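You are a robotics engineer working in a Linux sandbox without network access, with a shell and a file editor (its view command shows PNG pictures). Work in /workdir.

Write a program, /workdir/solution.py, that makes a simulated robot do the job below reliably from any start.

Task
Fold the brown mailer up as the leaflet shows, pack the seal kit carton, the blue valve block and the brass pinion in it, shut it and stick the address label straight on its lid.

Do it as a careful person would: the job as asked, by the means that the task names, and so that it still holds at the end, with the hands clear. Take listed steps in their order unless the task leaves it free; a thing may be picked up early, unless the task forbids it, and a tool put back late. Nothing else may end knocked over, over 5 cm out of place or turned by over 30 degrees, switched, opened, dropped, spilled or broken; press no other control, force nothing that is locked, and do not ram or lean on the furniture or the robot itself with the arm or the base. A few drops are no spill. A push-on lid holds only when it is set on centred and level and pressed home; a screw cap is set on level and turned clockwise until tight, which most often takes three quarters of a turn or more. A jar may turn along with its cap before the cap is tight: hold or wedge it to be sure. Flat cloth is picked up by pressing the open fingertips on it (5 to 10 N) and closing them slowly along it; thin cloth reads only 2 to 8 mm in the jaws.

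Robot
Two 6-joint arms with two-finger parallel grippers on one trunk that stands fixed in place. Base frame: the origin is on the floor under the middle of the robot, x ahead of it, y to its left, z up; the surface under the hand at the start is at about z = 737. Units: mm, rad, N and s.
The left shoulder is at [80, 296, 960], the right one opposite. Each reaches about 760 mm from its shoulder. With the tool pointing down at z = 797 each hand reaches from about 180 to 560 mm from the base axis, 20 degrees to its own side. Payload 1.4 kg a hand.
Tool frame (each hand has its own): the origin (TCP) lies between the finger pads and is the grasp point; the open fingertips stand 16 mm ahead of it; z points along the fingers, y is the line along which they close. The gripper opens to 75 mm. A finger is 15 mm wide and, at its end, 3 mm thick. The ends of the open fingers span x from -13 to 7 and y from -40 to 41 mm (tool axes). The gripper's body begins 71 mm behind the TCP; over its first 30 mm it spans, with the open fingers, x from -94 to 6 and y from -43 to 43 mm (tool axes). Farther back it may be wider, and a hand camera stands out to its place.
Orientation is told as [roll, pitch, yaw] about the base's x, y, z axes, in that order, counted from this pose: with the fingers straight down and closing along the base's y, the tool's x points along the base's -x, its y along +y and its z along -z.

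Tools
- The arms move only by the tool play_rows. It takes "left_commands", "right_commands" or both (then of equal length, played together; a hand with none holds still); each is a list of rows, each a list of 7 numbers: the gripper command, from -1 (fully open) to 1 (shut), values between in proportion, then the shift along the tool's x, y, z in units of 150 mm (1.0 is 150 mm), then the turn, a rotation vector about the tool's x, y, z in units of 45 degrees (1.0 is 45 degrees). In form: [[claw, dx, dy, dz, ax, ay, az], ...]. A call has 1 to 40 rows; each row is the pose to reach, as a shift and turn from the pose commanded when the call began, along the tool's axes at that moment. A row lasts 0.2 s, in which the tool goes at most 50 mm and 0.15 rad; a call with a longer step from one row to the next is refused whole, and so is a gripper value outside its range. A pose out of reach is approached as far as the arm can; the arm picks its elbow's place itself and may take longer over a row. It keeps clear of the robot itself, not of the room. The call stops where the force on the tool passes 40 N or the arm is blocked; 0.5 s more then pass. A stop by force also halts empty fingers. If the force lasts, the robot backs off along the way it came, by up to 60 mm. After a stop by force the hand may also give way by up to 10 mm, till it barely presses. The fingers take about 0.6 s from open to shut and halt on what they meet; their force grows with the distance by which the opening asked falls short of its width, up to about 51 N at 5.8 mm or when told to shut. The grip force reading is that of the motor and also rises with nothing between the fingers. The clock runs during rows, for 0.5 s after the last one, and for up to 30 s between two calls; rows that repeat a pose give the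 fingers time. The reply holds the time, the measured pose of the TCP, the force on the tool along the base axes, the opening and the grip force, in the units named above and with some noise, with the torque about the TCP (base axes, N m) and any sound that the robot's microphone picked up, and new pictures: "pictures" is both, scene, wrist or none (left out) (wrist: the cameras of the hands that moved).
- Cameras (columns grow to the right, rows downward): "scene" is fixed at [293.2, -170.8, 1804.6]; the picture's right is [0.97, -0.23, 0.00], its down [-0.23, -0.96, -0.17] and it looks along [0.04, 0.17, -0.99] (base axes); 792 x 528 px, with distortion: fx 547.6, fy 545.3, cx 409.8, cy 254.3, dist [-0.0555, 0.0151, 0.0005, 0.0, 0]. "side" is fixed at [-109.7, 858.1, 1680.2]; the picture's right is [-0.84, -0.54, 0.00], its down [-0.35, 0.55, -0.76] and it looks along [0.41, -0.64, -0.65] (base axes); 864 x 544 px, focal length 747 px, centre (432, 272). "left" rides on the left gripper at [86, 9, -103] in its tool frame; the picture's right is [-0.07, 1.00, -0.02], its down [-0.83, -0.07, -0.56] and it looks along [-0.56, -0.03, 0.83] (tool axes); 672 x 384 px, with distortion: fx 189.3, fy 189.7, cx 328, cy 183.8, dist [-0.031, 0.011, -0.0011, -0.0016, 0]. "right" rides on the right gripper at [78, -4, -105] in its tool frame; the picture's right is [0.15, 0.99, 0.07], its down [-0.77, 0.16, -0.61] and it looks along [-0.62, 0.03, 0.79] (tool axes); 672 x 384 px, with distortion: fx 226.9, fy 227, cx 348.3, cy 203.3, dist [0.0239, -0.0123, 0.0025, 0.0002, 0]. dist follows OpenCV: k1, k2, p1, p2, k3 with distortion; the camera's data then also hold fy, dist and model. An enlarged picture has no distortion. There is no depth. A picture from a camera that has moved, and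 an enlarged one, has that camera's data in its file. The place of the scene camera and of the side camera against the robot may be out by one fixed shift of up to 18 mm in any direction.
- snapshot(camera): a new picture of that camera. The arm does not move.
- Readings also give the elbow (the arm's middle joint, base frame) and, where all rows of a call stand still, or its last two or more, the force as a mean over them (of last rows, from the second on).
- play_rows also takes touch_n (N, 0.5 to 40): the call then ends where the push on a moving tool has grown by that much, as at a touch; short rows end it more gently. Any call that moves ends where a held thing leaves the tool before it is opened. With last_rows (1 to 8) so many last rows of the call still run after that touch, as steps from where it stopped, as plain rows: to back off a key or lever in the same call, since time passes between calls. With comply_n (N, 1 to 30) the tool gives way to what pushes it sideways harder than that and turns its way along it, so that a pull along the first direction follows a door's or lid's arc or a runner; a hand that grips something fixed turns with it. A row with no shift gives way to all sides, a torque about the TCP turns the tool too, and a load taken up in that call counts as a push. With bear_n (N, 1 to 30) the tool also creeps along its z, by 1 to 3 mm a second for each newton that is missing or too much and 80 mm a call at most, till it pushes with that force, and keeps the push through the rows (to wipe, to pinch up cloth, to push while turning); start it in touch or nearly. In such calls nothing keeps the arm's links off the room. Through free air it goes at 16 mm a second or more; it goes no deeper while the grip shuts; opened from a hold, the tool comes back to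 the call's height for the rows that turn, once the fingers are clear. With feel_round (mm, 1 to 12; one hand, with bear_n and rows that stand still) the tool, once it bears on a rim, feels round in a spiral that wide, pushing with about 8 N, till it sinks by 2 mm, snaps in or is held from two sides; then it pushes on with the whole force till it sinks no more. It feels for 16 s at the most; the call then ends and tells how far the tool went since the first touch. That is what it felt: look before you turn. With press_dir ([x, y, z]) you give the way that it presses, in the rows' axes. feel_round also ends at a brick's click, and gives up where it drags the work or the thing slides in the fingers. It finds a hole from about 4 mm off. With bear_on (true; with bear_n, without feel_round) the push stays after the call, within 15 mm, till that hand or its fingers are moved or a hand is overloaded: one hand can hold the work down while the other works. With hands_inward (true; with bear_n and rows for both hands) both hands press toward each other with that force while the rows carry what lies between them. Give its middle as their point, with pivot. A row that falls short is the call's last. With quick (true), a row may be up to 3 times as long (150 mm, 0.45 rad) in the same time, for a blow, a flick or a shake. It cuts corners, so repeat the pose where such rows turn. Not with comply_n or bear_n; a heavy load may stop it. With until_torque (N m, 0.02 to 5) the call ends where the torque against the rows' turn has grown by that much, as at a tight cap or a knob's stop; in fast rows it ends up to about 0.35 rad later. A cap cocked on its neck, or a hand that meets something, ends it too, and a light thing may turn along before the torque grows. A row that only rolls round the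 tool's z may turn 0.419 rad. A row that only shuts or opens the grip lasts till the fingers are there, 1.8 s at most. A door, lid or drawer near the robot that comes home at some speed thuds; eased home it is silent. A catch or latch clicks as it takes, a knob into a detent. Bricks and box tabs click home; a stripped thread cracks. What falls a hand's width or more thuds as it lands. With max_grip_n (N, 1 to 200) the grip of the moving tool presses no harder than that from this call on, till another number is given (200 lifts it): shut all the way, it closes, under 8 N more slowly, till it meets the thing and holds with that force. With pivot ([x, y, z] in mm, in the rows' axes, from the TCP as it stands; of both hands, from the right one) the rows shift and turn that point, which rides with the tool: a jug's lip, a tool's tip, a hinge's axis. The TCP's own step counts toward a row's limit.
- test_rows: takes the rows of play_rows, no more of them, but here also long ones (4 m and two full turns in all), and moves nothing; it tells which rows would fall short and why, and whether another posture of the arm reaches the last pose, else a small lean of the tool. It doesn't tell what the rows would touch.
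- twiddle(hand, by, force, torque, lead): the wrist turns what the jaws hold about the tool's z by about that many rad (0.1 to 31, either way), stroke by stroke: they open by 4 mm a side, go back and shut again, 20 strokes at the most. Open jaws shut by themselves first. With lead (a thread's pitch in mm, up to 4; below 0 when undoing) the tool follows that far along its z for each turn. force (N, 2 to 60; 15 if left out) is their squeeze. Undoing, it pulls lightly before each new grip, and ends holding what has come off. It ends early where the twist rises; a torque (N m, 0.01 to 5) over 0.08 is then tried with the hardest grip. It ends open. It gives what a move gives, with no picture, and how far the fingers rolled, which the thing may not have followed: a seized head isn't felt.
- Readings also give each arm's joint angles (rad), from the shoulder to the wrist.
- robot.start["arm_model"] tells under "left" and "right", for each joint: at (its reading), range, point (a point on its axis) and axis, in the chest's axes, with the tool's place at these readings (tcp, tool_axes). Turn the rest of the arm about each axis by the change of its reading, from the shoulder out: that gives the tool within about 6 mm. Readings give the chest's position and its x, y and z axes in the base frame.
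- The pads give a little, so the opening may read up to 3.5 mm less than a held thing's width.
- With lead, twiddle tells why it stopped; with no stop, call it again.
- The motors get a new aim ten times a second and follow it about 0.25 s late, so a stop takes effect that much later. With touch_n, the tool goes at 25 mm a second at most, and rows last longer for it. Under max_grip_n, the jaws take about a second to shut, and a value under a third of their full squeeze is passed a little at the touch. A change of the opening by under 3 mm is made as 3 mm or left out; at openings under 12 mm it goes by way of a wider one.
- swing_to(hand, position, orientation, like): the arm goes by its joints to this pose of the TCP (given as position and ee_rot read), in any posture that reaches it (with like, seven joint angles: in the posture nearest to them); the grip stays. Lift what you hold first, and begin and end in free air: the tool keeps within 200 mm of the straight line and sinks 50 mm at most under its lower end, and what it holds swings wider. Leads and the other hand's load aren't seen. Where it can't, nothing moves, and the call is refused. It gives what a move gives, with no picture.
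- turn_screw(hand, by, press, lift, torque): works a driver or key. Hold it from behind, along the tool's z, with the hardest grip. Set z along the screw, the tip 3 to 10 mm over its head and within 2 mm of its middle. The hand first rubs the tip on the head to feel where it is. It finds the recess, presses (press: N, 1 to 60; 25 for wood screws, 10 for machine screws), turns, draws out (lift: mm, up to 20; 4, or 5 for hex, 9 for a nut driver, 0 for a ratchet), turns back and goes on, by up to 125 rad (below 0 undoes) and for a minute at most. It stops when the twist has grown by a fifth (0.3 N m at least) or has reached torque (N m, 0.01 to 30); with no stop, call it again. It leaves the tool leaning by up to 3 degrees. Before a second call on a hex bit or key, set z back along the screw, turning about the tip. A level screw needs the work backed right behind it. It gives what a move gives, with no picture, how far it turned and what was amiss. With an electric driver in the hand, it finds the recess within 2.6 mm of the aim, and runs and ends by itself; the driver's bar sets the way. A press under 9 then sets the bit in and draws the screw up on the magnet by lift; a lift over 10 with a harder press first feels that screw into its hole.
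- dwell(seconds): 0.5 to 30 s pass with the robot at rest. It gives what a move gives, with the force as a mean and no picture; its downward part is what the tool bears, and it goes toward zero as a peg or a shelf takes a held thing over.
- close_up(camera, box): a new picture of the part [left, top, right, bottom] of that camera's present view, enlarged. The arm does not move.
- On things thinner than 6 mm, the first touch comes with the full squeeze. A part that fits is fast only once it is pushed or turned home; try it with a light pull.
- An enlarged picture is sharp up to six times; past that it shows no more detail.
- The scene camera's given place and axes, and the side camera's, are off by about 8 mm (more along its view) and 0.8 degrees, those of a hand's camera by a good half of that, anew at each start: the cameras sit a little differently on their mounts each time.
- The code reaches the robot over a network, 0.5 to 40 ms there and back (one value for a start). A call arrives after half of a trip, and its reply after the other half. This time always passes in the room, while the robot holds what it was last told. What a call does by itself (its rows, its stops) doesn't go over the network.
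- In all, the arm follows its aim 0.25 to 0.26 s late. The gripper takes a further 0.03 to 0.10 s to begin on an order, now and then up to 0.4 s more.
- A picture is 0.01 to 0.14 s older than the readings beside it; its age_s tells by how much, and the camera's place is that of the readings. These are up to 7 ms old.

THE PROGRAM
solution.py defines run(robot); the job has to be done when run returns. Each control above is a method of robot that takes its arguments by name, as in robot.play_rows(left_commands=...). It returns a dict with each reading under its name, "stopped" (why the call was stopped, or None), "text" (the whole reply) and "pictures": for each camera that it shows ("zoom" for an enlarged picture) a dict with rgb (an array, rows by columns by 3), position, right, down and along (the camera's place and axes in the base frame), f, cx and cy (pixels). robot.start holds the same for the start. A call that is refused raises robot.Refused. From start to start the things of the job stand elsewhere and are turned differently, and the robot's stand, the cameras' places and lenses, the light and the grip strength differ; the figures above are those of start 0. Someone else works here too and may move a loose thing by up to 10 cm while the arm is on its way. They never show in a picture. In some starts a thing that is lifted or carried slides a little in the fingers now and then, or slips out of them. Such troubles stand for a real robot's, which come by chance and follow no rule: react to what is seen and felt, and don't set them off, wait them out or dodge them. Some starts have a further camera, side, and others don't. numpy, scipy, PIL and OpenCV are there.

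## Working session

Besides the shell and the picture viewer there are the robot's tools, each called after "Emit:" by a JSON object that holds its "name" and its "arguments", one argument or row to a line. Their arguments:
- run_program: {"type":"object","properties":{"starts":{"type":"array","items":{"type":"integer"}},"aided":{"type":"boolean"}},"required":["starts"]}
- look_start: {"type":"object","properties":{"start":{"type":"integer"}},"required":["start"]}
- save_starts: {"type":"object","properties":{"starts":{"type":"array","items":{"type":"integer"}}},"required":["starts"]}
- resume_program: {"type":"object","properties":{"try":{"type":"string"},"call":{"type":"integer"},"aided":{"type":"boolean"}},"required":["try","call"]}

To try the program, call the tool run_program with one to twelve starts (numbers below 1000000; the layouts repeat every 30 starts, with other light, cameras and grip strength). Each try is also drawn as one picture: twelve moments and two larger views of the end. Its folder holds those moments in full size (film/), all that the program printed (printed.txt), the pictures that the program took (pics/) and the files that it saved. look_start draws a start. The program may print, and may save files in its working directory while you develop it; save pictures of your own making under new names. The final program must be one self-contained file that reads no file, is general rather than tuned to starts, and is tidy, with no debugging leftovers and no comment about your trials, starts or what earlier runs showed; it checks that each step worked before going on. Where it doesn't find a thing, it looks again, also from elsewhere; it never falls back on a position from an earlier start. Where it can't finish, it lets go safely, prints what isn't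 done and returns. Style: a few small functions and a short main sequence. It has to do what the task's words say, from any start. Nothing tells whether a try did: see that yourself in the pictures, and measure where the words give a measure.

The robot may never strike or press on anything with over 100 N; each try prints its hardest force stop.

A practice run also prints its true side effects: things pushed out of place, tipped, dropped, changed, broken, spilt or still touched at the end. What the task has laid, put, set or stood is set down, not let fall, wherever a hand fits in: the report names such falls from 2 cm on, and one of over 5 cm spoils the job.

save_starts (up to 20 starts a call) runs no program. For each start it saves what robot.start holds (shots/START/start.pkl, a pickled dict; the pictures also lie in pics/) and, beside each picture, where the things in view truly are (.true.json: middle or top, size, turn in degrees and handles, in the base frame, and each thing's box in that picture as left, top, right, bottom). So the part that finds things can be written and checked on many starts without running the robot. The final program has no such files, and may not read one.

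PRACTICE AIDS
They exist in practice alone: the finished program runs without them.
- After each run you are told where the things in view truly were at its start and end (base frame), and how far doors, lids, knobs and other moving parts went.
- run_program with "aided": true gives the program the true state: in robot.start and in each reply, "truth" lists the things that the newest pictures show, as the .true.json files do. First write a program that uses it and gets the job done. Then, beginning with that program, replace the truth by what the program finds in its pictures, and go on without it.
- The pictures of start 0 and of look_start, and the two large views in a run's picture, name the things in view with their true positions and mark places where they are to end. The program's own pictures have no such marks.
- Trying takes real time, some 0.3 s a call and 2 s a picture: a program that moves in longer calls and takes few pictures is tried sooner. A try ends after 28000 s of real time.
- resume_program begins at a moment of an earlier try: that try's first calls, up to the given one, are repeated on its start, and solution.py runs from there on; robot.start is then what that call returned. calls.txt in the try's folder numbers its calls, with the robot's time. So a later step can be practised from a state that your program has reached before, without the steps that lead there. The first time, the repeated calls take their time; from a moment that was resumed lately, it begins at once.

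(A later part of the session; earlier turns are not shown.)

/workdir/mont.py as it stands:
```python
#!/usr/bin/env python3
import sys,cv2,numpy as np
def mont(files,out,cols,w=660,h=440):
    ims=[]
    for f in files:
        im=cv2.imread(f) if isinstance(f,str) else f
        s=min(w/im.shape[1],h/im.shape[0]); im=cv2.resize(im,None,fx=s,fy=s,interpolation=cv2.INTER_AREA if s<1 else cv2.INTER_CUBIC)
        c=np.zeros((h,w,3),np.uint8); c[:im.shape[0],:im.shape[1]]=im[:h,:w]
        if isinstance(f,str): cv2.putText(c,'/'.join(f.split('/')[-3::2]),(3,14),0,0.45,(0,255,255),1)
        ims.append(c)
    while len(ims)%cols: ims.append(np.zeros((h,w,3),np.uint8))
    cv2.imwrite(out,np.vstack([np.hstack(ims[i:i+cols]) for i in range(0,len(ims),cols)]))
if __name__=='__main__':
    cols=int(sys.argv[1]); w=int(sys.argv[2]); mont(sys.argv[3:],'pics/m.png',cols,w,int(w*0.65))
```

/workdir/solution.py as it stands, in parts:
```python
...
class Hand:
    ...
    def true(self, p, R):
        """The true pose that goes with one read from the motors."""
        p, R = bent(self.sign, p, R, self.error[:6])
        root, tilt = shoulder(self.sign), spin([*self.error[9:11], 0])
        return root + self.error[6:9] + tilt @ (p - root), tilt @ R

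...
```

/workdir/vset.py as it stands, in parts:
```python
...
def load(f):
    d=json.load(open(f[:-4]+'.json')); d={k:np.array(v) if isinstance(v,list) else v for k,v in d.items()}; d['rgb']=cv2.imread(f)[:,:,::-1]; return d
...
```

Emit:
{"name": "run_program", "arguments": {
  "starts": [314,315,306,312,321,302,324,316,303,305,309,328]
}}

```text
start 314: the program ran to its end; ended at 859 s after 535 calls; force stops 0; side effects: none; picture: runs/115_start314/film.png
truly, at the start (base frame, mm): brown mailer middle [363.0, 14.0, 742.0], turned -71.0 degrees; seal kit carton middle [321.0, 329.0, 749.0], turned -116.0 degrees; brown mailer inside top [367.0, 15.0, 744.0], turned -71.0 degrees; blue valve block middle [248.0, 364.0, 749.0], turned -90.0 degrees; brass pinion middle [452.0, 252.0, 749.0], turned -105.0 degrees; address label middle [494.0, -359.0, 816.0], turned -52.0 degrees; brown mailer front wall middle [266.0, -19.0, 742.0], turned to 0.0 degrees (shut 90.0, open 0.0); brown mailer left front ear middle [224.0, 109.0, 742.0], turned to -0.0 degrees (shut 90.0, open 0.0); brown mailer right front ear middle [310.0, -147.0, 742.0], turned to -0.0 degrees (shut 90.0, open 0.0); brown mailer left outer wall middle [317.0, 151.0, 742.0], turned to 0.0 degrees (shut 90.0, open 0.0); brown mailer right outer wall middle [410.0, -124.0, 742.0], turned to -0.0 degrees (shut 90.0, open 0.0); brown mailer left inner wall middle [291.0, 226.0, 742.0], turned to 0.0 degrees (shut 90.0, open 0.0); brown mailer left wall top middle [304.0, 189.0, 742.0], turned to 0.0 degrees (shut 90.0, open 0.0); brown mailer back wall middle [461.0, 47.0, 742.0], turned to -0.0 degrees (shut 90.0, open 0.0); brown mailer right wall top middle [423.0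, -161.0, 742.0], turned to 0.0 degrees (shut 90.0, open 0.0); brown mailer left back ear middle [416.0, 174.0, 742.0], turned to 0.0 degrees (shut 90.0, open 0.0)
truly, at the end (base frame, mm): brown mailer middle [450.0, -13.0, 742.0], turned -80.0 degrees; seal kit carton middle [461.0, -55.0, 752.0], turned -170.0 degrees; brown mailer inside top [454.0, -13.0, 744.0], turned -80.0 degrees; blue valve block middle [448.0, 38.0, 752.0], turned -172.0 degrees; brass pinion middle [445.0, -5.0, 752.0], turned -159.0 degrees; address label middle [453.0, -33.0, 815.0], turned -80.0 degrees
truly, parts that move: brown mailer front wall turns from 90 (shut) to 0 (open) degrees: 0 at the start, 0 to 150.6 on the way, 89.3 at the end; brown mailer left front ear turns from 90 (shut) to 0 (open) degrees: -0 at the start, -42.7 to 158.1 on the way, 89.6 at the end; brown mailer right front ear turns from 90 (shut) to 0 (open) degrees: -0 at the start, -42.7 to 158.4 on the way, 89.6 at the end; brown mailer left outer wall turns from 90 (shut) to 0 (open) degrees: 0 at the start, -6.4 to 90 on the way, 89.6 at the end; brown mailer right outer wall turns from 90 (shut) to 0 (open) degrees: -0 at the start, -7 to 90.3 on the way, 89.7 at the end; brown mailer left inner wall turns from 90 (shut) to 0 (open) degrees: 0 at the start, -0.9 to 102.5 on the way, 93.8 at the end; brown mailer left wall top turns from 90 (shut) to 0 (open) degrees: 0 at the start, -1.4 to 98.3 on the way, 85.7 at the end; brown mailer back wall turns from 90 (shut) to 0 (open) degrees: -0 at the start, -0.4 to 91.1 on the way, 90.6 at the end

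start 315: the program ran to its end; ended at 772 s after 479 calls; force stops 0; side effects: none; picture: runs/115_start315/film.png
truly, at the start (base frame, mm): brown mailer middle [370.0, 93.0, 742.0], turned -89.0 degrees; seal kit carton middle [642.0, 348.0, 748.0], turned 19.0 degrees; brown mailer inside top [374.0, 93.0, 743.0], turned -89.0 degrees; blue valve block middle [472.0, 306.0, 749.0], turned 133.0 degrees; brass pinion middle [410.0, 445.0, 748.0], turned -44.0 degrees; address label middle [349.0, -419.0, 815.0], turned -71.0 degrees; brown mailer right front ear middle [272.0, -45.0, 742.0], turned to -0.0 degrees (shut 90.0, open 0.0); brown mailer left inner wall middle [364.0, 317.0, 742.0], turned to 0.0 degrees (shut 90.0, open 0.0); brown mailer left wall top middle [365.0, 277.0, 742.0], turned to 0.0 degrees (shut 90.0, open 0.0); brown mailer left outer wall middle [366.0, 238.0, 742.0], turned to 0.0 degrees (shut 90.0, open 0.0); brown mailer right outer wall middle [374.0, -52.0, 742.0], turned to -0.0 degrees (shut 90.0, open 0.0); brown mailer right wall top middle [375.0, -92.0, 742.0], turned to 0.0 degrees (shut 90.0, open 0.0); brown mailer left front ear middle [265.0, 225.0, 742.0], turned to -0.0 degrees (shut 90.0, open 0.0); brown mailer front wall middle [267.0, 90.0, 742.0], turned to 0.0 degrees (shut 90.0, open 0.0); brown mailer left back ear middle [468.0, 230.0, 742.0], turned to 0.0 degrees (shut 90.0, open 0.0); brown mailer right inner wall middle [376.0, -131.0, 742.0], turned to 0.0 degrees (shut 90.0, open 0.0)
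truly, at the end (base frame, mm): brown mailer middle [434.0, 43.0, 742.0], turned -72.0 degrees; seal kit carton middle [450.0, 1.0, 751.0], turned 19.0 degrees; blue valve block middle [419.0, 91.0, 752.0], turned -162.0 degrees; brass pinion middle [420.0, 50.0, 751.0], turned -66.0 degrees; address label middle [440.0, 22.0, 814.0], turned -72.0 degrees; label feeder middle [382.0, -408.0, 778.0], turned -71.0 degrees
truly, parts that move: brown mailer right front ear turns from 90 (shut) to 0 (open) degrees: -0 at the start, -35.8 to 157.1 on the way, 89.6 at the end; brown mailer left inner wall turns from 90 (shut) to 0 (open) degrees: 0 at the start, -1.2 to 110 on the way, 94.5 at the end; brown mailer left wall top turns from 90 (shut) to 0 (open) degrees: 0 at the start, -1.6 to 90.9 on the way, 84.9 at the end; brown mailer left outer wall turns from 90 (shut) to 0 (open) degrees: 0 at the start, -6.7 to 90.1 on the way, 89.6 at the end; brown mailer right outer wall turns from 90 (shut) to 0 (open) degrees: -0 at the start, -5.2 to 90.3 on the way, 89.7 at the end; brown mailer right wall top turns from 90 (shut) to 0 (open) degrees: 0 at the start, -0.9 to 99.4 on the way, 81.1 at the end; brown mailer left front ear turns from 90 (shut) to 0 (open) degrees: -0 at the start, -35.6 to 159.8 on the way, 89.6 at the end; brown mailer front wall turns from 90 (shut) to 0 (open) degrees: 0 at the start, 0 to 148.8 on the way, 89.3 at the end

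start 306: the program ran to its end; ended at 829 s after 521 calls; force stops 0; side effects: none; picture: runs/115_start306/film.png
truly, at the start (base frame, mm): brown mailer middle [317.0, 80.0, 739.0], turned -114.0 degrees; seal kit carton middle [449.0, 458.0, 746.0], turned 51.0 degrees; brown mailer inside top [321.0, 78.0, 741.0], turned -114.0 degrees; blue valve block middle [573.0, 240.0, 746.0], turned 172.0 degrees; brass pinion middle [368.0, 377.0, 746.0], turned -91.0 degrees; address label middle [247.0, -403.0, 813.0], turned -108.0 degrees; brown mailer right outer wall middle [258.0, -52.0, 739.0], turned to -0.0 degrees (shut 90.0, open 0.0); brown mailer right wall top middle [241.0, -89.0, 739.0], turned to 0.0 degrees (shut 90.0, open 0.0); brown mailer right inner wall middle [225.0, -124.0, 739.0], turned to 0.0 degrees (shut 90.0, open 0.0); brown mailer right back ear middle [354.0, -85.0, 739.0], turned to 0.0 degrees (shut 90.0, open 0.0); brown mailer right front ear middle [169.0, -1.0, 739.0], turned to -0.0 degrees (shut 90.0, open 0.0); brown mailer left front ear middle [280.0, 245.0, 739.0], turned to -0.0 degrees (shut 90.0, open 0.0); brown mailer left outer wall middle [377.0, 212.0, 739.0], turned to 0.0 degrees (shut 90.0, open 0.0); brown mailer back wall middle [411.0, 38.0, 739.0], turned to -0.0 degrees (shut 90.0, open 0.0); brown mailer left wall top middle [393.0, 248.0, 739.0], turned to 0.0 degrees (shut 90.0, open 0.0); brown mailer front wall middle [224.0, 122.0, 739.0], turned to 0.0 degrees (shut 90.0, open 0.0)
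truly, at the end (base frame, mm): brown mailer middle [415.0, 4.0, 739.0], turned -91.0 degrees; seal kit carton middle [417.0, -38.0, 749.0], turned -1.0 degrees; blue valve block middle [417.0, 57.0, 749.0], turned 179.0 degrees; brass pinion middle [406.0, 21.0, 749.0], turned -125.0 degrees; address label middle [412.0, -19.0, 812.0], turned -91.0 degrees; label feeder middle [322.0, -417.0, 775.0], turned -129.0 degrees
truly, parts that move: brown mailer right outer wall turns from 90 (shut) to 0 (open) degrees: -0 at the start, -7.1 to 90.3 on the way, 89.7 at the end; brown mailer right wall top turns from 90 (shut) to 0 (open) degrees: 0 at the start, -1.6 to 99.6 on the way, 81.3 at the end; brown mailer right inner wall turns from 90 (shut) to 0 (open) degrees: 0 at the start, -1.1 to 105.9 on the way, 98 at the end; brown mailer right back ear turns from 90 (shut) to 0 (open) degrees: 0 at the start, 0 to 155.4 on the way, 89.6 at the end; brown mailer right front ear turns from 90 (shut) to 0 (open) degrees: -0 at the start, -44.9 to 158.3 on the way, 89.6 at the end; brown mailer left front ear turns from 90 (shut) to 0 (open) degrees: -0 at the start, -44.9 to 160 on the way, 89.6 at the end; brown mailer left outer wall turns from 90 (shut) to 0 (open) degrees: 0 at the start, -5.9 to 90 on the way, 89.7 at the end; brown mailer back wall turns from 90 (shut) to 0 (open) degrees: -0 at the start, -0 to 91.1 on the way, 91 at the end

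start 312: the program ran to its end; ended at 741 s after 458 calls; force stops 0; side effects: none; picture: runs/115_start312/film.png
truly, at the start (base frame, mm): brown mailer middle [384.0, 35.0, 740.0], turned -104.0 degrees; seal kit carton middle [296.0, 448.0, 747.0], turned 64.0 degrees; brown mailer inside top [388.0, 34.0, 742.0], turned -104.0 degrees; blue valve block middle [552.0, 381.0, 747.0], turned -43.0 degrees; brass pinion middle [458.0, 562.0, 747.0], turned -136.0 degrees; address label middle [471.0, -331.0, 814.0], turned -85.0 degrees; brown mailer front wall middle [284.0, 60.0, 740.0], turned to 0.0 degrees (shut 90.0, open 0.0); brown mailer right front ear middle [253.0, -72.0, 740.0], turned to -0.0 degrees (shut 90.0, open 0.0); brown mailer right outer wall middle [350.0, -106.0, 740.0], turned to -0.0 degrees (shut 90.0, open 0.0); brown mailer right wall top middle [340.0, -144.0, 740.0], turned to 0.0 degrees (shut 90.0, open 0.0); brown mailer left front ear middle [318.0, 191.0, 740.0], turned to -0.0 degrees (shut 90.0, open 0.0); brown mailer right inner wall middle [331.0, -183.0, 740.0], turned to 0.0 degrees (shut 90.0, open 0.0); brown mailer left wall top middle [428.0, 215.0, 740.0], turned to 0.0 degrees (shut 90.0, open 0.0); brown mailer left inner wall middle [438.0, 253.0, 740.0], turned to 0.0 degrees (shut 90.0, open 0.0); brown mailer left outer wall middle [419.0, 176.0, 740.0], turned to 0.0 degrees (shut 90.0, open 0.0); brown mailer back wall middle [484.0, 11.0, 740.0], turned to -0.0 degrees (shut 90.0, open 0.0)
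truly, at the end (base frame, mm): brown mailer middle [425.0, -23.0, 740.0], turned -87.0 degrees; seal kit carton middle [426.0, -68.0, 750.0], turned 3.0 degrees; brown mailer inside top [429.0, -23.0, 742.0], turned -87.0 degrees; blue valve block middle [423.0, 28.0, 750.0], turned 1.0 degrees; brass pinion middle [416.0, -8.0, 750.0], turned 173.0 degrees; address label middle [425.0, -40.0, 813.0], turned -87.0 degrees
truly, parts that move: brown mailer front wall turns from 90 (shut) to 0 (open) degrees: 0 at the start, 0 to 150.1 on the way, 89.3 at the end; brown mailer right front ear turns from 90 (shut) to 0 (open) degrees: -0 at the start, -40.5 to 157.5 on the way, 89.6 at the end; brown mailer right outer wall turns from 90 (shut) to 0 (open) degrees: -0 at the start, -6.3 to 90.3 on the way, 89.7 at the end; brown mailer right wall top turns from 90 (shut) to 0 (open) degrees: 0 at the start, -1.3 to 99.9 on the way, 80.9 at the end; brown mailer left front ear turns from 90 (shut) to 0 (open) degrees: -0 at the start, -40.6 to 157.4 on the way, 89.6 at the end; brown mailer right inner wall turns from 90 (shut) to 0 (open) degrees: 0 at the start, -0.7 to 103.7 on the way, 98.4 at the end; brown mailer left wall top turns from 90 (shut) to 0 (open) degrees: 0 at the start, -1.1 to 98.5 on the way, 85.6 at the end; brown mailer left inner wall turns from 90 (shut) to 0 (open) degrees: 0 at the start, -0.6 to 109 on the way, 93.8 at the end

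start 321: the program ran to its end; ended at 922 s after 536 calls; force stops 0; side effects: none; picture: runs/115_start321/film.png
truly, at the start (base frame, mm): brown mailer middle [265.0, 192.0, 736.0], turned -111.0 degrees; seal kit carton middle [384.0, 546.0, 742.0], turned -26.0 degrees; brown mailer inside top [269.0, 190.0, 738.0], turned -111.0 degrees; blue valve block middle [125.0, 603.0, 743.0], turned 21.0 degrees; brass pinion middle [258.0, 638.0, 743.0], turned -5.0 degrees; address label middle [359.0, -209.0, 810.0], turned -84.0 degrees; brown mailer right back ear middle [311.0, 29.0, 736.0], turned to 0.0 degrees (shut 90.0, open 0.0); brown mailer right outer wall middle [213.0, 56.0, 736.0], turned to -0.0 degrees (shut 90.0, open 0.0); brown mailer right wall top middle [199.0, 19.0, 736.0], turned to 0.0 degrees (shut 90.0, open 0.0); brown mailer right inner wall middle [185.0, -18.0, 736.0], turned to 0.0 degrees (shut 90.0, open 0.0); brown mailer right lid wing middle [412.0, 2.0, 736.0], turned to 0.0 degrees (shut 90.0, open 0.0); brown mailer back wall middle [361.0, 155.0, 736.0], turned to -0.0 degrees (shut 90.0, open 0.0); brown mailer right front ear middle [121.0, 102.0, 736.0], turned to -0.0 degrees (shut 90.0, open 0.0); brown mailer lid middle [456.0, 118.0, 736.0], turned to -0.0 degrees (shut 90.0, open 0.0); brown mailer front wall middle [169.0, 228.0, 736.0], turned to 0.0 degrees (shut 90.0, open 0.0); label feeder middle [394.0, -206.0, 772.0], turned -84.0 degrees
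truly, at the end (base frame, mm): brown mailer middle [462.0, 37.0, 736.0], turned -79.0 degrees; seal kit carton middle [467.0, -7.0, 745.0], turned 11.0 degrees; brown mailer inside top [466.0, 38.0, 738.0], turned -79.0 degrees; blue valve block middle [452.0, 89.0, 746.0], turned 10.0 degrees; brass pinion middle [453.0, 50.0, 746.0], turned -55.0 degrees; address label middle [464.0, 16.0, 809.0], turned -80.0 degrees
truly, parts that move: brown mailer right back ear turns from 90 (shut) to 0 (open) degrees: 0 at the start, 0 to 157 on the way, 89.6 at the end; brown mailer right outer wall turns from 90 (shut) to 0 (open) degrees: -0 at the start, -6.3 to 90.3 on the way, 89.7 at the end; brown mailer right wall top turns from 90 (shut) to 0 (open) degrees: 0 at the start, -1.3 to 99.8 on the way, 83.9 at the end; brown mailer right inner wall turns from 90 (shut) to 0 (open) degrees: 0 at the start, -0.8 to 108.6 on the way, 95.5 at the end; brown mailer right lid wing turns from 90 (shut) to 0 (open) degrees: 0 at the start, 0 to 172 on the way, 103.1 at the end; brown mailer back wall turns from 90 (shut) to 0 (open) degrees: -0 at the start, -0 to 91.1 on the way, 91 at the end; brown mailer right front ear turns from 90 (shut) to 0 (open) degrees: -0 at the start, -41.1 to 154.2 on the way, 89.6 at the end; brown mailer lid turns from 90 (shut) to 0 (open) degrees: -0 at the start, -4 to 91.1 on the way, 91.1 at the end

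start 302: the program ran to its end; ended at 908 s after 556 calls; force stops 0; side effects: none; picture: runs/115_start302/film.png
truly, at the start (base frame, mm): brown mailer middle [339.0, 9.0, 745.0], turned -102.0 degrees; seal kit carton middle [327.0, 343.0, 751.0], turned 134.0 degrees; brown mailer inside top [343.0, 8.0, 746.0], turned -102.0 degrees; blue valve block middle [507.0, 269.0, 752.0], turned -164.0 degrees; brass pinion middle [207.0, 251.0, 752.0], turned 103.0 degrees; address label middle [367.0, -453.0, 818.0], turned -61.0 degrees; brown mailer left inner wall middle [384.0, 229.0, 745.0], turned to 0.0 degrees (shut 90.0, open 0.0); brown mailer left wall top middle [376.0, 190.0, 745.0], turned to 0.0 degrees (shut 90.0, open 0.0); brown mailer left outer wall middle [368.0, 151.0, 745.0], turned to 0.0 degrees (shut 90.0, open 0.0); brown mailer right front ear middle [212.0, -103.0, 745.0], turned to -0.0 degrees (shut 90.0, open 0.0); brown mailer front wall middle [238.0, 30.0, 745.0], turned to 0.0 degrees (shut 90.0, open 0.0); brown mailer right outer wall middle [310.0, -133.0, 745.0], turned to -0.0 degrees (shut 90.0, open 0.0); brown mailer left front ear middle [266.0, 162.0, 745.0], turned to -0.0 degrees (shut 90.0, open 0.0); brown mailer right wall top middle [302.0, -172.0, 745.0], turned to 0.0 degrees (shut 90.0, open 0.0); brown mailer left back ear middle [465.0, 121.0, 745.0], turned to 0.0 degrees (shut 90.0, open 0.0); brown mailer right inner wall middle [294.0, -210.0, 745.0], turned to 0.0 degrees (shut 90.0, open 0.0)
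truly, at the end (base frame, mm): brown mailer middle [446.0, -4.0, 745.0], turned -81.0 degrees; seal kit carton middle [451.0, -49.0, 754.0], turned -171.0 degrees; brown mailer inside top [450.0, -3.0, 746.0], turned -81.0 degrees; blue valve block middle [437.0, 46.0, 755.0], turned -171.0 degrees; brass pinion middle [436.0, 7.0, 755.0], turned 116.0 degrees; address label middle [450.0, -25.0, 817.0], turned -81.0 degrees
truly, parts that move: brown mailer left inner wall turns from 90 (shut) to 0 (open) degrees: 0 at the start, -0.6 to 106.5 on the way, 97.7 at the end; brown mailer left wall top turns from 90 (shut) to 0 (open) degrees: 0 at the start, -1 to 99.5 on the way, 81.7 at the end; brown mailer left outer wall turns from 90 (shut) to 0 (open) degrees: 0 at the start, -5.2 to 90.3 on the way, 89.7 at the end; brown mailer right front ear turns from 90 (shut) to 0 (open) degrees: -0 at the start, -31.4 to 160.1 on the way, 89.6 at the end; brown mailer front wall turns from 90 (shut) to 0 (open) degrees: 0 at the start, 0 to 148.4 on the way, 89.3 at the end; brown mailer right outer wall turns from 90 (shut) to 0 (open) degrees: -0 at the start, -6.8 to 90.3 on the way, 89.7 at the end; brown mailer left front ear turns from 90 (shut) to 0 (open) degrees: -0 at the start, -31.6 to 157.8 on the way, 89.6 at the end; brown mailer right wall top turns from 90 (shut) to 0 (open) degrees: 0 at the start, -1.5 to 99.8 on the way, 80.7 at the end

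start 324: the program ran to its end; ended at 920 s after 570 calls; force stops 0; side effects: none; picture: runs/115_start324/film.png
truly, at the start (base frame, mm): brown mailer middle [428.0, 63.0, 742.0], turned -15.0 degrees; seal kit carton middle [248.0, 508.0, 749.0], turned 9.0 degrees; brown mailer inside top [429.0, 66.0, 743.0], turned -15.0 degrees; blue valve block middle [430.0, 522.0, 748.0], turned 170.0 degrees; brass pinion middle [283.0, 397.0, 748.0], turned 88.0 degrees; address label middle [339.0, -269.0, 815.0], turned -96.0 degrees; label feeder middle [374.0, -272.0, 778.0], turned -96.0 degrees; brown mailer left lid wing middle [362.0, 293.0, 742.0], turned to 0.0 degrees (shut 90.0, open 0.0); brown mailer left back ear middle [325.0, 196.0, 742.0], turned to 0.0 degrees (shut 90.0, open 0.0); brown mailer tuck flap middle [508.0, 354.0, 742.0], turned to -0.0 degrees (shut 90.0, open 0.0); brown mailer lid middle [482.0, 260.0, 742.0], turned to 0.0 degrees (shut 90.0, open 0.0); brown mailer left inner wall middle [212.0, 122.0, 742.0], turned to 0.0 degrees (shut 90.0, open 0.0); brown mailer left wall top middle [250.0, 111.0, 742.0], turned to 0.0 degrees (shut 90.0, open 0.0); brown mailer left outer wall middle [288.0, 101.0, 742.0], turned to 0.0 degrees (shut 90.0, open 0.0); brown mailer front wall middle [401.0, -37.0, 742.0], turned to 0.0 degrees (shut 90.0, open 0.0); brown mailer back wall middle [455.0, 162.0, 742.0], turned to -0.0 degrees (shut 90.0, open 0.0)
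truly, at the end (base frame, mm): brown mailer middle [416.0, 12.0, 742.0], turned -92.0 degrees; seal kit carton middle [412.0, -32.0, 752.0], turned -3.0 degrees; blue valve block middle [417.0, 65.0, 751.0], turned 178.0 degrees; brass pinion middle [409.0, 25.0, 751.0], turned 14.0 degrees; address label middle [414.0, -10.0, 814.0], turned -93.0 degrees
truly, parts that move: brown mailer left lid wing turns from 90 (shut) to 0 (open) degrees: 0 at the start, -2.4 to 172 on the way, 103.1 at the end; brown mailer left back ear turns from 90 (shut) to 0 (open) degrees: 0 at the start, 0 to 156.9 on the way, 89.6 at the end; brown mailer tuck flap turns from 90 (shut) to 0 (open) degrees: -0 at the start, -1.2 to 114.2 on the way, 88.6 at the end; brown mailer lid turns from 90 (shut) to 0 (open) degrees: 0 at the start, -4.2 to 91.1 on the way, 91 at the end; brown mailer left inner wall turns from 90 (shut) to 0 (open) degrees: 0 at the start, -0.8 to 103.4 on the way, 98.8 at the end; brown mailer left wall top turns from 90 (shut) to 0 (open) degrees: 0 at the start, -1.1 to 88 on the way, 80.5 at the end; brown mailer left outer wall turns from 90 (shut) to 0 (open) degrees: 0 at the start, -5.1 to 90.2 on the way, 89.7 at the end; brown mailer front wall turns from 90 (shut) to 0 (open) degrees: 0 at the start, 0 to 149.3 on the way, 89.3 at the end

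start 316: the program ran to its end; ended at 868 s after 519 calls; force stops 0; side effects: none; picture: runs/115_start316/film.png
truly, at the start (base frame, mm): brown mailer middle [252.0, 132.0, 749.0], turned -73.0 degrees; seal kit carton middle [213.0, 532.0, 755.0], turned -9.0 degrees; brown mailer inside top [256.0, 133.0, 750.0], turned -73.0 degrees; blue valve block middle [458.0, 412.0, 756.0], turned 28.0 degrees; brass pinion middle [454.0, 484.0, 756.0], turned 26.0 degrees; address label middle [348.0, -360.0, 822.0], turned -63.0 degrees; brown mailer right outer wall middle [294.0, -7.0, 749.0], turned to -0.0 degrees (shut 90.0, open 0.0); brown mailer right wall top middle [305.0, -45.0, 749.0], turned to 0.0 degrees (shut 90.0, open 0.0); brown mailer right front ear middle [193.0, -27.0, 749.0], turned to -0.0 degrees (shut 90.0, open 0.0); brown mailer right inner wall middle [316.0, -83.0, 749.0], turned to 0.0 degrees (shut 90.0, open 0.0); brown mailer right back ear middle [388.0, 32.0, 749.0], turned to 0.0 degrees (shut 90.0, open 0.0); brown mailer front wall middle [153.0, 102.0, 749.0], turned to 0.0 degrees (shut 90.0, open 0.0); brown mailer left inner wall middle [187.0, 347.0, 749.0], turned to 0.0 degrees (shut 90.0, open 0.0); brown mailer left wall top middle [198.0, 309.0, 749.0], turned to 0.0 degrees (shut 90.0, open 0.0); brown mailer back wall middle [351.0, 162.0, 749.0], turned to -0.0 degrees (shut 90.0, open 0.0); brown mailer left outer wall middle [210.0, 271.0, 749.0], turned to 0.0 degrees (shut 90.0, open 0.0)
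truly, at the end (base frame, mm): brown mailer middle [462.0, 19.0, 749.0], turned -73.0 degrees; seal kit carton middle [470.0, -21.0, 758.0], turned 16.0 degrees; brown mailer inside top [466.0, 21.0, 750.0], turned -73.0 degrees; blue valve block middle [443.0, 69.0, 759.0], turned 16.0 degrees; brass pinion middle [448.0, 35.0, 759.0], turned -13.0 degrees; address label middle [470.0, 0.0, 821.0], turned -73.0 degrees
truly, parts that move: brown mailer right outer wall turns from 90 (shut) to 0 (open) degrees: -0 at the start, -6 to 90.3 on the way, 89.7 at the end; brown mailer right wall top turns from 90 (shut) to 0 (open) degrees: 0 at the start, -1.2 to 99.8 on the way, 81 at the end; brown mailer right front ear turns from 90 (shut) to 0 (open) degrees: -0 at the start, -24.4 to 156.4 on the way, 89.6 at the end; brown mailer right inner wall turns from 90 (shut) to 0 (open) degrees: 0 at the start, -0.7 to 108.3 on the way, 98.4 at the end; brown mailer right back ear turns from 90 (shut) to 0 (open) degrees: 0 at the start, 0 to 158.4 on the way, 89.6 at the end; brown mailer front wall turns from 90 (shut) to 0 (open) degrees: 0 at the start, 0 to 146.1 on the way, 89.4 at the end; brown mailer left inner wall turns from 90 (shut) to 0 (open) degrees: 0 at the start, -0.7 to 110.3 on the way, 98.7 at the end; brown mailer left wall top turns from 90 (shut) to 0 (open) degrees: 0 at the start, -1.2 to 91.5 on the way, 80.7 at the end

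start 303: the program ran to its end; ended at 756 s after 461 calls; force stops 0; side effects: none; picture: runs/115_start303/film.png
truly, at the start (base frame, mm): brown mailer middle [394.0, -4.0, 733.0], turned -103.0 degrees; seal kit carton middle [384.0, 300.0, 739.0], turned 130.0 degrees; brown mailer inside top [398.0, -4.0, 734.0], turned -103.0 degrees; blue valve block middle [489.0, 300.0, 739.0], turned -113.0 degrees; brass pinion middle [561.0, 246.0, 740.0], turned -145.0 degrees; address label middle [455.0, -440.0, 806.0], turned -91.0 degrees; brown mailer right front ear middle [265.0, -112.0, 733.0], turned to -0.0 degrees (shut 90.0, open 0.0); brown mailer front wall middle [294.0, 19.0, 733.0], turned to 0.0 degrees (shut 90.0, open 0.0); brown mailer left front ear middle [325.0, 151.0, 733.0], turned to -0.0 degrees (shut 90.0, open 0.0); brown mailer right outer wall middle [362.0, -145.0, 733.0], turned to -0.0 degrees (shut 90.0, open 0.0); brown mailer right wall top middle [353.0, -184.0, 733.0], turned to 0.0 degrees (shut 90.0, open 0.0); brown mailer left wall top middle [436.0, 177.0, 733.0], turned to 0.0 degrees (shut 90.0, open 0.0); brown mailer left inner wall middle [444.0, 215.0, 733.0], turned to 0.0 degrees (shut 90.0, open 0.0); brown mailer left outer wall middle [427.0, 138.0, 733.0], turned to 0.0 degrees (shut 90.0, open 0.0); brown mailer right inner wall middle [344.0, -222.0, 733.0], turned to 0.0 degrees (shut 90.0, open 0.0); brown mailer right back ear middle [463.0, -158.0, 733.0], turned to 0.0 degrees (shut 90.0, open 0.0)
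truly, at the end (base frame, mm): brown mailer middle [426.0, -22.0, 733.0], turned -90.0 degrees; seal kit carton middle [428.0, -66.0, 742.0], turned -180.0 degrees; brown mailer inside top [430.0, -22.0, 734.0], turned -90.0 degrees; blue valve block middle [430.0, 26.0, 742.0], turned 179.0 degrees; brass pinion middle [423.0, -16.0, 743.0], turned -140.0 degrees; address label middle [429.0, -46.0, 805.0], turned -90.0 degrees
truly, parts that move: brown mailer right front ear turns from 90 (shut) to 0 (open) degrees: -0 at the start, -42.5 to 157.3 on the way, 89.6 at the end; brown mailer front wall turns from 90 (shut) to 0 (open) degrees: 0 at the start, 0 to 150.7 on the way, 89.4 at the end; brown mailer left front ear turns from 90 (shut) to 0 (open) degrees: -0 at the start, -42.5 to 157.5 on the way, 89.6 at the end; brown mailer right outer wall turns from 90 (shut) to 0 (open) degrees: -0 at the start, -6.7 to 90.3 on the way, 89.7 at the end; brown mailer right wall top turns from 90 (shut) to 0 (open) degrees: 0 at the start, -1.5 to 99.8 on the way, 80.5 at the end; brown mailer left wall top turns from 90 (shut) to 0 (open) degrees: 0 at the start, -1 to 98.4 on the way, 84.1 at the end; brown mailer left inner wall turns from 90 (shut) to 0 (open) degrees: 0 at the start, -0.4 to 103 on the way, 95.3 at the end; brown mailer left outer wall turns from 90 (shut) to 0 (open) degrees: 0 at the start, -5.1 to 90 on the way, 89.7 at the end

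start 305: the program ran to its end; ended at 815 s after 494 calls; force stops 0; side effects: none; picture: runs/115_start305/film.png
truly, at the start (base frame, mm): brown mailer middle [429.0, -20.0, 751.0], turned -115.0 degrees; seal kit carton middle [594.0, 392.0, 758.0], turned 84.0 degrees; brown mailer inside top [432.0, -22.0, 752.0], turned -115.0 degrees; blue valve block middle [403.0, 329.0, 757.0], turned -179.0 degrees; brass pinion middle [459.0, 436.0, 758.0], turned 16.0 degrees; address label middle [471.0, -389.0, 824.0], turned -78.0 degrees; label feeder middle [505.0, -381.0, 787.0], turned -78.0 degrees; brown mailer right inner wall middle [335.0, -224.0, 751.0], turned to 0.0 degrees (shut 90.0, open 0.0); brown mailer right wall top middle [351.0, -188.0, 751.0], turned to 0.0 degrees (shut 90.0, open 0.0); brown mailer right outer wall middle [368.0, -152.0, 751.0], turned to 0.0 degrees (shut 90.0, open 0.0); brown mailer right back ear middle [465.0, -186.0, 751.0], turned to 0.0 degrees (shut 90.0, open 0.0); brown mailer right front ear middle [280.0, -101.0, 751.0], turned to -0.0 degrees (shut 90.0, open 0.0); brown mailer right lid wing middle [563.0, -219.0, 751.0], turned to 0.0 degrees (shut 90.0, open 0.0)
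truly, at the end (base frame, mm): brown mailer middle [390.0, 20.0, 751.0], turned -85.0 degrees; seal kit carton middle [398.0, -24.0, 761.0], turned 5.0 degrees; brown mailer inside top [394.0, 20.0, 752.0], turned -85.0 degrees; blue valve block middle [388.0, 69.0, 760.0], turned -175.0 degrees; brass pinion middle [386.0, 28.0, 761.0], turned -59.0 degrees; address label middle [394.0, -1.0, 824.0], turned -85.0 degrees
truly, parts that move: brown mailer right inner wall turns from 90 (shut) to 0 (open) degrees: 0 at the start, -1 to 108.5 on the way, 97 at the end; brown mailer right wall top turns from 90 (shut) to 0 (open) degrees: 0 at the start, -1.5 to 99.8 on the way, 82.4 at the end; brown mailer right outer wall turns from 90 (shut) to 0 (open) degrees: 0 at the start, -6.8 to 90.3 on the way, 89.7 at the end; brown mailer right back ear turns from 90 (shut) to 0 (open) degrees: 0 at the start, 0 to 155.9 on the way, 89.6 at the end; brown mailer right front ear turns from 90 (shut) to 0 (open) degrees: -0 at the start, -27.8 to 160.5 on the way, 89.6 at the end; brown mailer right lid wing turns from 90 (shut) to 0 (open) degrees: 0 at the start, 0 to 172 on the way, 103.1 at the end; brown mailer left front ear turns from 90 (shut) to 0 (open) degrees: -0 at the start, -27.9 to 155.4 on the way, 89.6 at the end; brown mailer left wall top turns from 90 (shut) to 0 (open) degrees: 0 at the start, -1.3 to 98.3 on the way, 81.6 at the end

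start 309: the program ran to its end; ended at 780 s after 483 calls; force stops 0; side effects: none; picture: runs/115_start309/film.png
truly, at the start (base frame, mm): brown mailer middle [391.0, 168.0, 736.0], turned -84.0 degrees; seal kit carton middle [582.0, 532.0, 742.0], turned 62.0 degrees; brown mailer inside top [395.0, 168.0, 737.0], turned -84.0 degrees; blue valve block middle [464.0, 683.0, 742.0], turned -157.0 degrees; brass pinion middle [289.0, 579.0, 742.0], turned 176.0 degrees; address label middle [687.0, -192.0, 809.0], turned -45.0 degrees; brown mailer right front ear middle [304.0, 23.0, 736.0], turned to -0.0 degrees (shut 90.0, open 0.0); brown mailer right outer wall middle [406.0, 24.0, 736.0], turned to -0.0 degrees (shut 90.0, open 0.0); brown mailer right wall top middle [410.0, -16.0, 736.0], turned to 0.0 degrees (shut 90.0, open 0.0); brown mailer right inner wall middle [414.0, -55.0, 736.0], turned to 0.0 degrees (shut 90.0, open 0.0); brown mailer front wall middle [289.0, 157.0, 736.0], turned to 0.0 degrees (shut 90.0, open 0.0); brown mailer left front ear middle [276.0, 292.0, 736.0], turned to -0.0 degrees (shut 90.0, open 0.0); brown mailer left outer wall middle [376.0, 312.0, 736.0], turned to 0.0 degrees (shut 90.0, open 0.0); brown mailer left wall top middle [372.0, 352.0, 736.0], turned to 0.0 degrees (shut 90.0, open 0.0); brown mailer left inner wall middle [368.0, 391.0, 736.0], turned to 0.0 degrees (shut 90.0, open 0.0); brown mailer right back ear middle [506.0, 44.0, 736.0], turned to 0.0 degrees (shut 90.0, open 0.0)
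truly, at the end (base frame, mm): brown mailer middle [471.0, -17.0, 736.0], turned -79.0 degrees; seal kit carton middle [480.0, -60.0, 745.0], turned 11.0 degrees; brown mailer inside top [475.0, -16.0, 737.0], turned -79.0 degrees; blue valve block middle [460.0, 35.0, 745.0], turned -170.0 degrees; brass pinion middle [449.0, -3.0, 745.0], turned 136.0 degrees; address label middle [473.0, -36.0, 808.0], turned -78.0 degrees
truly, parts that move: brown mailer right front ear turns from 90 (shut) to 0 (open) degrees: -0 at the start, -19.4 to 156.9 on the way, 89.6 at the end; brown mailer right outer wall turns from 90 (shut) to 0 (open) degrees: -0 at the start, -6.5 to 90.3 on the way, 89.7 at the end; brown mailer right wall top turns from 90 (shut) to 0 (open) degrees: 0 at the start, -1.4 to 99.8 on the way, 83.9 at the end; brown mailer right inner wall turns from 90 (shut) to 0 (open) degrees: 0 at the start, -0.9 to 105.8 on the way, 95.5 at the end; brown mailer front wall turns from 90 (shut) to 0 (open) degrees: 0 at the start, 0 to 143.7 on the way, 89.3 at the end; brown mailer left front ear turns from 90 (shut) to 0 (open) degrees: -0 at the start, -20.7 to 157.7 on the way, 89.6 at the end; brown mailer left outer wall turns from 90 (shut) to 0 (open) degrees: 0 at the start, -5.6 to 90.3 on the way, 89.7 at the end; brown mailer left wall top turns from 90 (shut) to 0 (open) degrees: 0 at the start, -1.1 to 94.8 on the way, 81.4 at the end

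start 328: the program ran to its end; ended at 785 s after 484 calls; force stops 0; side effects: none; picture: runs/115_start328/film.png
truly, at the start (base frame, mm): brown mailer middle [322.0, -18.0, 736.0], turned -126.0 degrees; seal kit carton middle [498.0, 336.0, 742.0], turned 21.0 degrees; brown mailer inside top [325.0, -20.0, 737.0], turned -126.0 degrees; blue valve block middle [346.0, 431.0, 743.0], turned -49.0 degrees; brass pinion middle [396.0, 256.0, 742.0], turned 153.0 degrees; address label middle [338.0, -347.0, 809.0], turned -103.0 degrees; brown mailer front wall middle [238.0, 42.0, 736.0], turned to 0.0 degrees (shut 90.0, open 0.0); brown mailer right front ear middle [160.0, -68.0, 736.0], turned to -0.0 degrees (shut 90.0, open 0.0); brown mailer right outer wall middle [237.0, -136.0, 736.0], turned to -0.0 degrees (shut 90.0, open 0.0); brown mailer left front ear middle [318.0, 151.0, 736.0], turned to -0.0 degrees (shut 90.0, open 0.0); brown mailer back wall middle [406.0, -78.0, 736.0], turned to -0.0 degrees (shut 90.0, open 0.0); brown mailer right wall top middle [214.0, -168.0, 736.0], turned to 0.0 degrees (shut 90.0, open 0.0); brown mailer left outer wall middle [406.0, 100.0, 736.0], turned to 0.0 degrees (shut 90.0, open 0.0); brown mailer right back ear middle [326.0, -187.0, 736.0], turned to 0.0 degrees (shut 90.0, open 0.0); brown mailer left inner wall middle [452.0, 164.0, 736.0], turned to 0.0 degrees (shut 90.0, open 0.0); brown mailer left wall top middle [430.0, 132.0, 736.0], turned to 0.0 degrees (shut 90.0, open 0.0)
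truly, at the end (base frame, mm): brown mailer middle [454.0, 43.0, 736.0], turned -77.0 degrees; seal kit carton middle [464.0, -1.0, 745.0], turned 15.0 degrees; brown mailer inside top [458.0, 44.0, 737.0], turned -77.0 degrees; blue valve block middle [443.0, 91.0, 746.0], turned 12.0 degrees; brass pinion middle [446.0, 52.0, 745.0], turned 111.0 degrees; address label middle [459.0, 20.0, 808.0], turned -77.0 degrees
truly, parts that move: brown mailer front wall turns from 90 (shut) to 0 (open) degrees: 0 at the start, 0 to 149.7 on the way, 89.3 at the end; brown mailer right front ear turns from 90 (shut) to 0 (open) degrees: -0 at the start, -39.2 to 155.9 on the way, 89.6 at the end; brown mailer right outer wall turns from 90 (shut) to 0 (open) degrees: -0 at the start, -7.1 to 90.3 on the way, 89.7 at the end; brown mailer left front ear turns from 90 (shut) to 0 (open) degrees: -0 at the start, -39.3 to 160.8 on the way, 89.6 at the end; brown mailer back wall turns from 90 (shut) to 0 (open) degrees: -0 at the start, -0.2 to 91.1 on the way, 91 at the end; brown mailer right wall top turns from 90 (shut) to 0 (open) degrees: 0 at the start, -1.5 to 99.9 on the way, 81 at the end; brown mailer left outer wall turns from 90 (shut) to 0 (open) degrees: 0 at the start, -6.6 to 90.3 on the way, 89.7 at the end; brown mailer right back ear turns from 90 (shut) to 0 (open) degrees: 0 at the start, 0 to 156.7 on the way, 89.6 at the end
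```

```bash
cd /workdir && wc -c runs/115_*/printed.txt; ./mont.py 4 380 $(for d in runs/115_*; do ls $d/pics/*zoom.png | sort -V | tail -n 1; done); cmp solution.py old/solution_115_final.py && echo same; python3 - <<'E'
import json,glob
for f in glob.glob('/workdir/shots/6/pics/*.true.json'):
    d=json.load(open(f))
    t=d if isinstance(d,list) else d.get('things',d)
    for x in t:
        if 'feeder' in str(x)[:60]: print(f,x)
E
```

```text
0 runs/115_start302/printed.txt
0 runs/115_start303/printed.txt
0 runs/115_start305/printed.txt
0 runs/115_start306/printed.txt
0 runs/115_start309/printed.txt
0 runs/115_start312/printed.txt
0 runs/115_start314/printed.txt
0 runs/115_start315/printed.txt
0 runs/115_start316/printed.txt
0 runs/115_start321/printed.txt
0 runs/115_start324/printed.txt
0 runs/115_start328/printed.txt
0 total
same
```

View /workdir/pics/m.png

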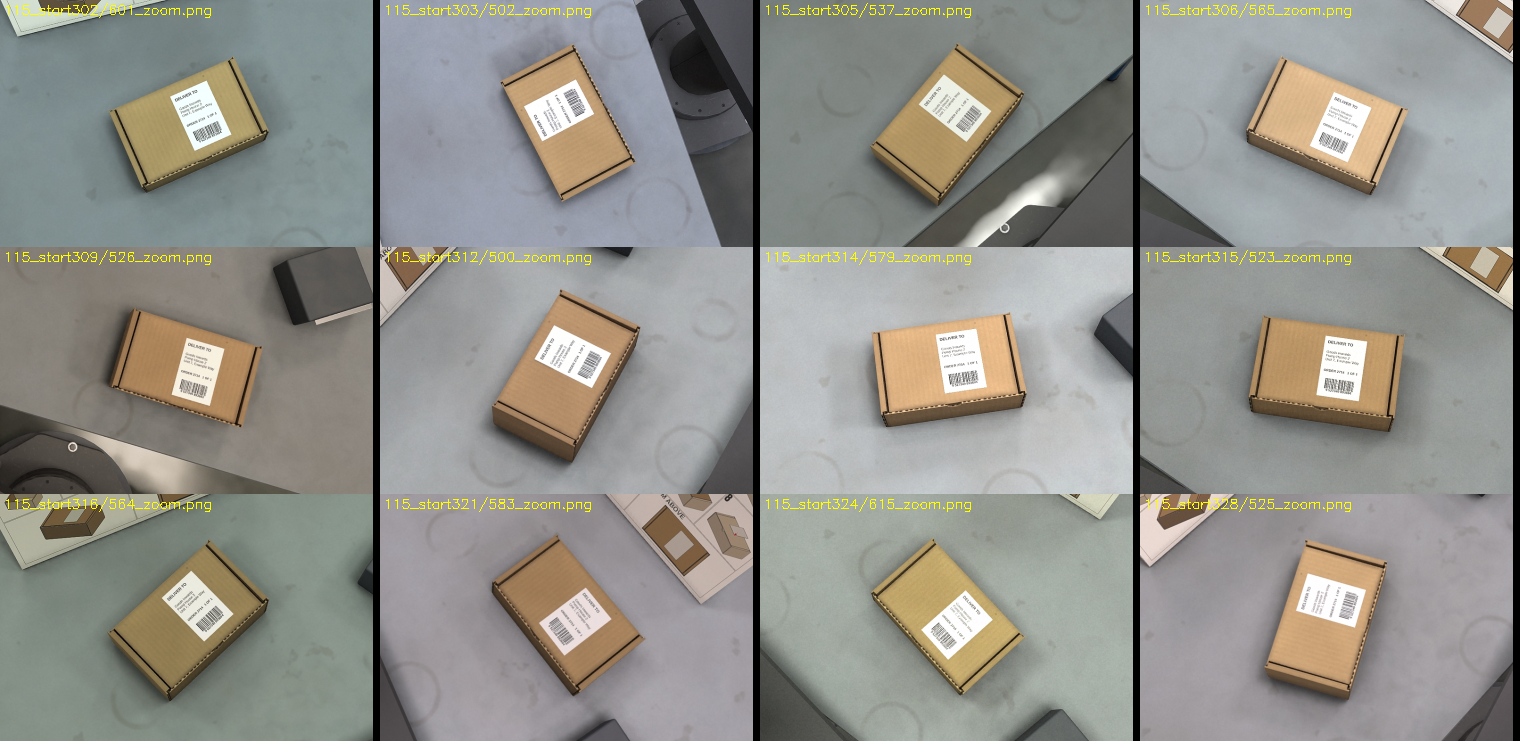

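```bash
cd /workdir && cat src/label.py; ls -d runs/*_start{6,36,66,96,126,216,246,276,306} 2>/dev/null; ls runs/115_start306 | head -20
```

```text
# ---------------------------------------------------------------- the label

OFF_MIDDLE = 19  # how far to the right of the lid's middle the leaflet shows the label


def peeling(label, pitch, side):
    """The near finger bends the overhanging end of the label up against the far one; then the hand peels it off."""
    way = toward(X, Y, label.pose[3])
    R, wide = attitude(toward(way, -Z, pitch), side * np.cross(Z, way)), min(20 / np.cos(np.radians(pitch)), 75)

    def lifting(angle, reach, gap, wait=0):
        return to(label.pose[:3] - 14 * way + reach * toward(-way, Z, angle) - 10 * R[:, 2] / R[2, 2] + finger(R, gap, way), R, gap, speed=15, wait=wait)

    start, shut = lifting(0, 45, wide), lifting(40, 34, 0, 1)
    off = shut[0] + 78 * (way + toward(-way, Z, pitch))
    return [to(start[0] - 20 * R[:, 2] + 65 * Z, R, wide), to(start[0] - 20 * R[:, 2], speed=70, wait=0.4), start,
            lifting(0, 32, wide), lifting(18, 31, wide), lifting(36, 31, wide, 0.4), shut,
            to(off, speed=22), to(off - 25 * R[:, 2] + 25 * Z, speed=30)]


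def label_grip(bench, sides):
    """The pitch of the hand that takes the label and the side that its camera is on; and the room that they leave it."""
    grips = [(pitch, side) for side in sides for pitch in (45, 50, 55, 40, 60, 65, 35, 70)]
    return bench.easiest(bench.right, grips, lambda grip: peeling(bench.label, *grip), 7, BODY)


def nudge_feeder(bench):
    """Eases the feeder off and round by a corner, so that a hand fits in between the label and the robot."""
    hand, axes, side = bench.right, spin(bench.label.pose[3] * Z), -np.copysign(1, bench.label.pose[3])
    face, way = bench.label.pose[:3] + axes @ (-27, 50 * side, -28), axes[:, 0]
    bench.go(hand, to(gap=0))
    bench.travel(hand, face - 10 * way + 60 * Z, axes @ attitude((0.15, 0, -1), -side * Y))
    bench.go(hand, to(face - 10 * way, speed=50), to(face + 15 * way, speed=30))
    while (hand.at - face) @ way < 18 and hand.push @ way < 22:
        bench.go(hand, to(force=max(hand.push @ way + 1, 6) * way))
        state(bench, 'nudge')  #DEV
    bench.go(hand, to(face - 3 * way), to(face - 3 * way + 60 * Z))
    find_label(bench)


def on_feeder(view, label):
    """The label is lighter than the table, and the bare feeder darker."""
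    face = ground(10 * X, 60, 50, 3) @ spin(label.pose[3] * Z).T + label.pose[:3]
    table = table_colour(view, ground(label.pose[:3] - 75 * Z, 400, 400, 10))
    log('  feeder', np.nanmedian(sample(view.light, view.pixels(face))) / table.mean())  #DEV
    return np.nanmedian(sample(view.light, view.pixels(face))) > 0.85 * table.mean()


def peel_label(bench):
    find_label(bench)
    hand, label = bench.right, bench.label
    bench.expect(on_feeder(bench.overview(), label), "there is no label on the feeder")
    path = peeling(label, *label_grip(bench, [label.camera_side])[0])
    log('grip', label_grip(bench, [label.camera_side]))  #DEV
    bench.travel(hand, *path[0][:2])
    bench.go(hand, *path[:3])
    short = bench.settle(hand)
    state(bench, 'start')  #DEV
    bench.go(hand, *((p + short, *rest) for p, *rest in path[3:]))
    state(bench, 'peeled')  #DEV
    bench.expect(not on_feeder(bench.view(hand), label), "the label has stayed on the feeder")


def stick_label(bench):
    hand, presser, far = bench.right, bench.left, vec(46, OFF_MIDDLE, 75)
    R = attitude(toward(X, -Z, 30), Y * bench.label.camera_side * hand.sign)
    bench.reach(hand, far + (-60, 0, 90), R)
    bench.work(hand, to(far + 81 * toward(-X, Z, 47) + 8 * Z, speed=50))
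    short = bench.settle(hand) @ bench.box.R * (1, hand.sign, 1)
    state(bench, 'over')  #DEV
    length, aside = bench.free_end(hand)
    for a, slack in (47, 0), (30, 0), (15, -1), (4, -2):
        bench.work(hand, to(far + short - hand.sign * aside * Y + (length + slack) * toward(-X, Z, a), speed=30))
        state(bench, a)  #DEV
    R = attitude((0, -0.6, -1), Y)
    bench.reach(presser, vec(25, 45, 170), R)
    bench.work(presser, to((25, -OFF_MIDDLE, 100), gap=0), *landing(vec(25, -OFF_MIDDLE, 75), 6))
    state(bench, 'press')  #DEV
    bench.go(hand, to(hand.p + finger(hand.R, 16, Z), gap=16, wait=0.6))
    state(bench, 'open')  #DEV
    for _ in range(3):
        bench.go(hand, to(hand.p - 15 * bench.box.R[:, 0], speed=20))
        state(bench, 'out')  #DEV
    bench.go(hand, to(hand.p + 40 * Z))
    bench.park(hand)
    let_go(bench, presser)


def rub_label(bench):
    hand = bench.left
    bench.reach(hand, vec(43, -10, 128), attitude((0, -0.6, -1), Y))
    for x in 43, 27, 11, -5, -21, -37:
        bench.work(hand, to(gap=0), *landing(vec(x, -OFF_MIDDLE, 74), 6), to(force=-6 * Z), to((x, -OFF_MIDDLE, 84)))
    leave(bench, hand, to((0, 50, 130)))


def check_label(bench):
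    """Measures the pale patch on the lid."""
    bench.park()
    bench.locate()
    middle, size, turn = cv2.minAreaRect(bench.pale(ground(75 * Z, 124, 170, 1))[:, :2].astype("f"))
    log('  pale', np.round(middle, 1), np.round(size), round((turn + 45) % 90 - 45, 1))  #DEV
    bench.expect(np.allclose(sorted(size), (64, 96), atol=10), "the whole label is not to be seen on the lid")
    bench.expect(abs((turn + 45) % 90 - 45) < 6 and np.hypot(middle[0], middle[1] + OFF_MIDDLE) < 15, "the label is askew or out of place")
runs/063_start36
runs/070_start6
runs/073_start66
runs/074_start66
runs/075_start66
runs/077_start66
runs/078_start6
runs/078_start66
runs/079_start6
runs/079_start66
runs/080_start66
runs/081_start6
runs/081_start66
runs/082_start6
runs/082_start66
runs/083_start6
runs/084_start6
runs/085_start6
runs/085_start66
runs/087_start96
runs/095_start216
runs/100_start246
runs/109_start276
runs/115_start306
calls.txt
film
film.png
pics
printed.txt
solution.py
```

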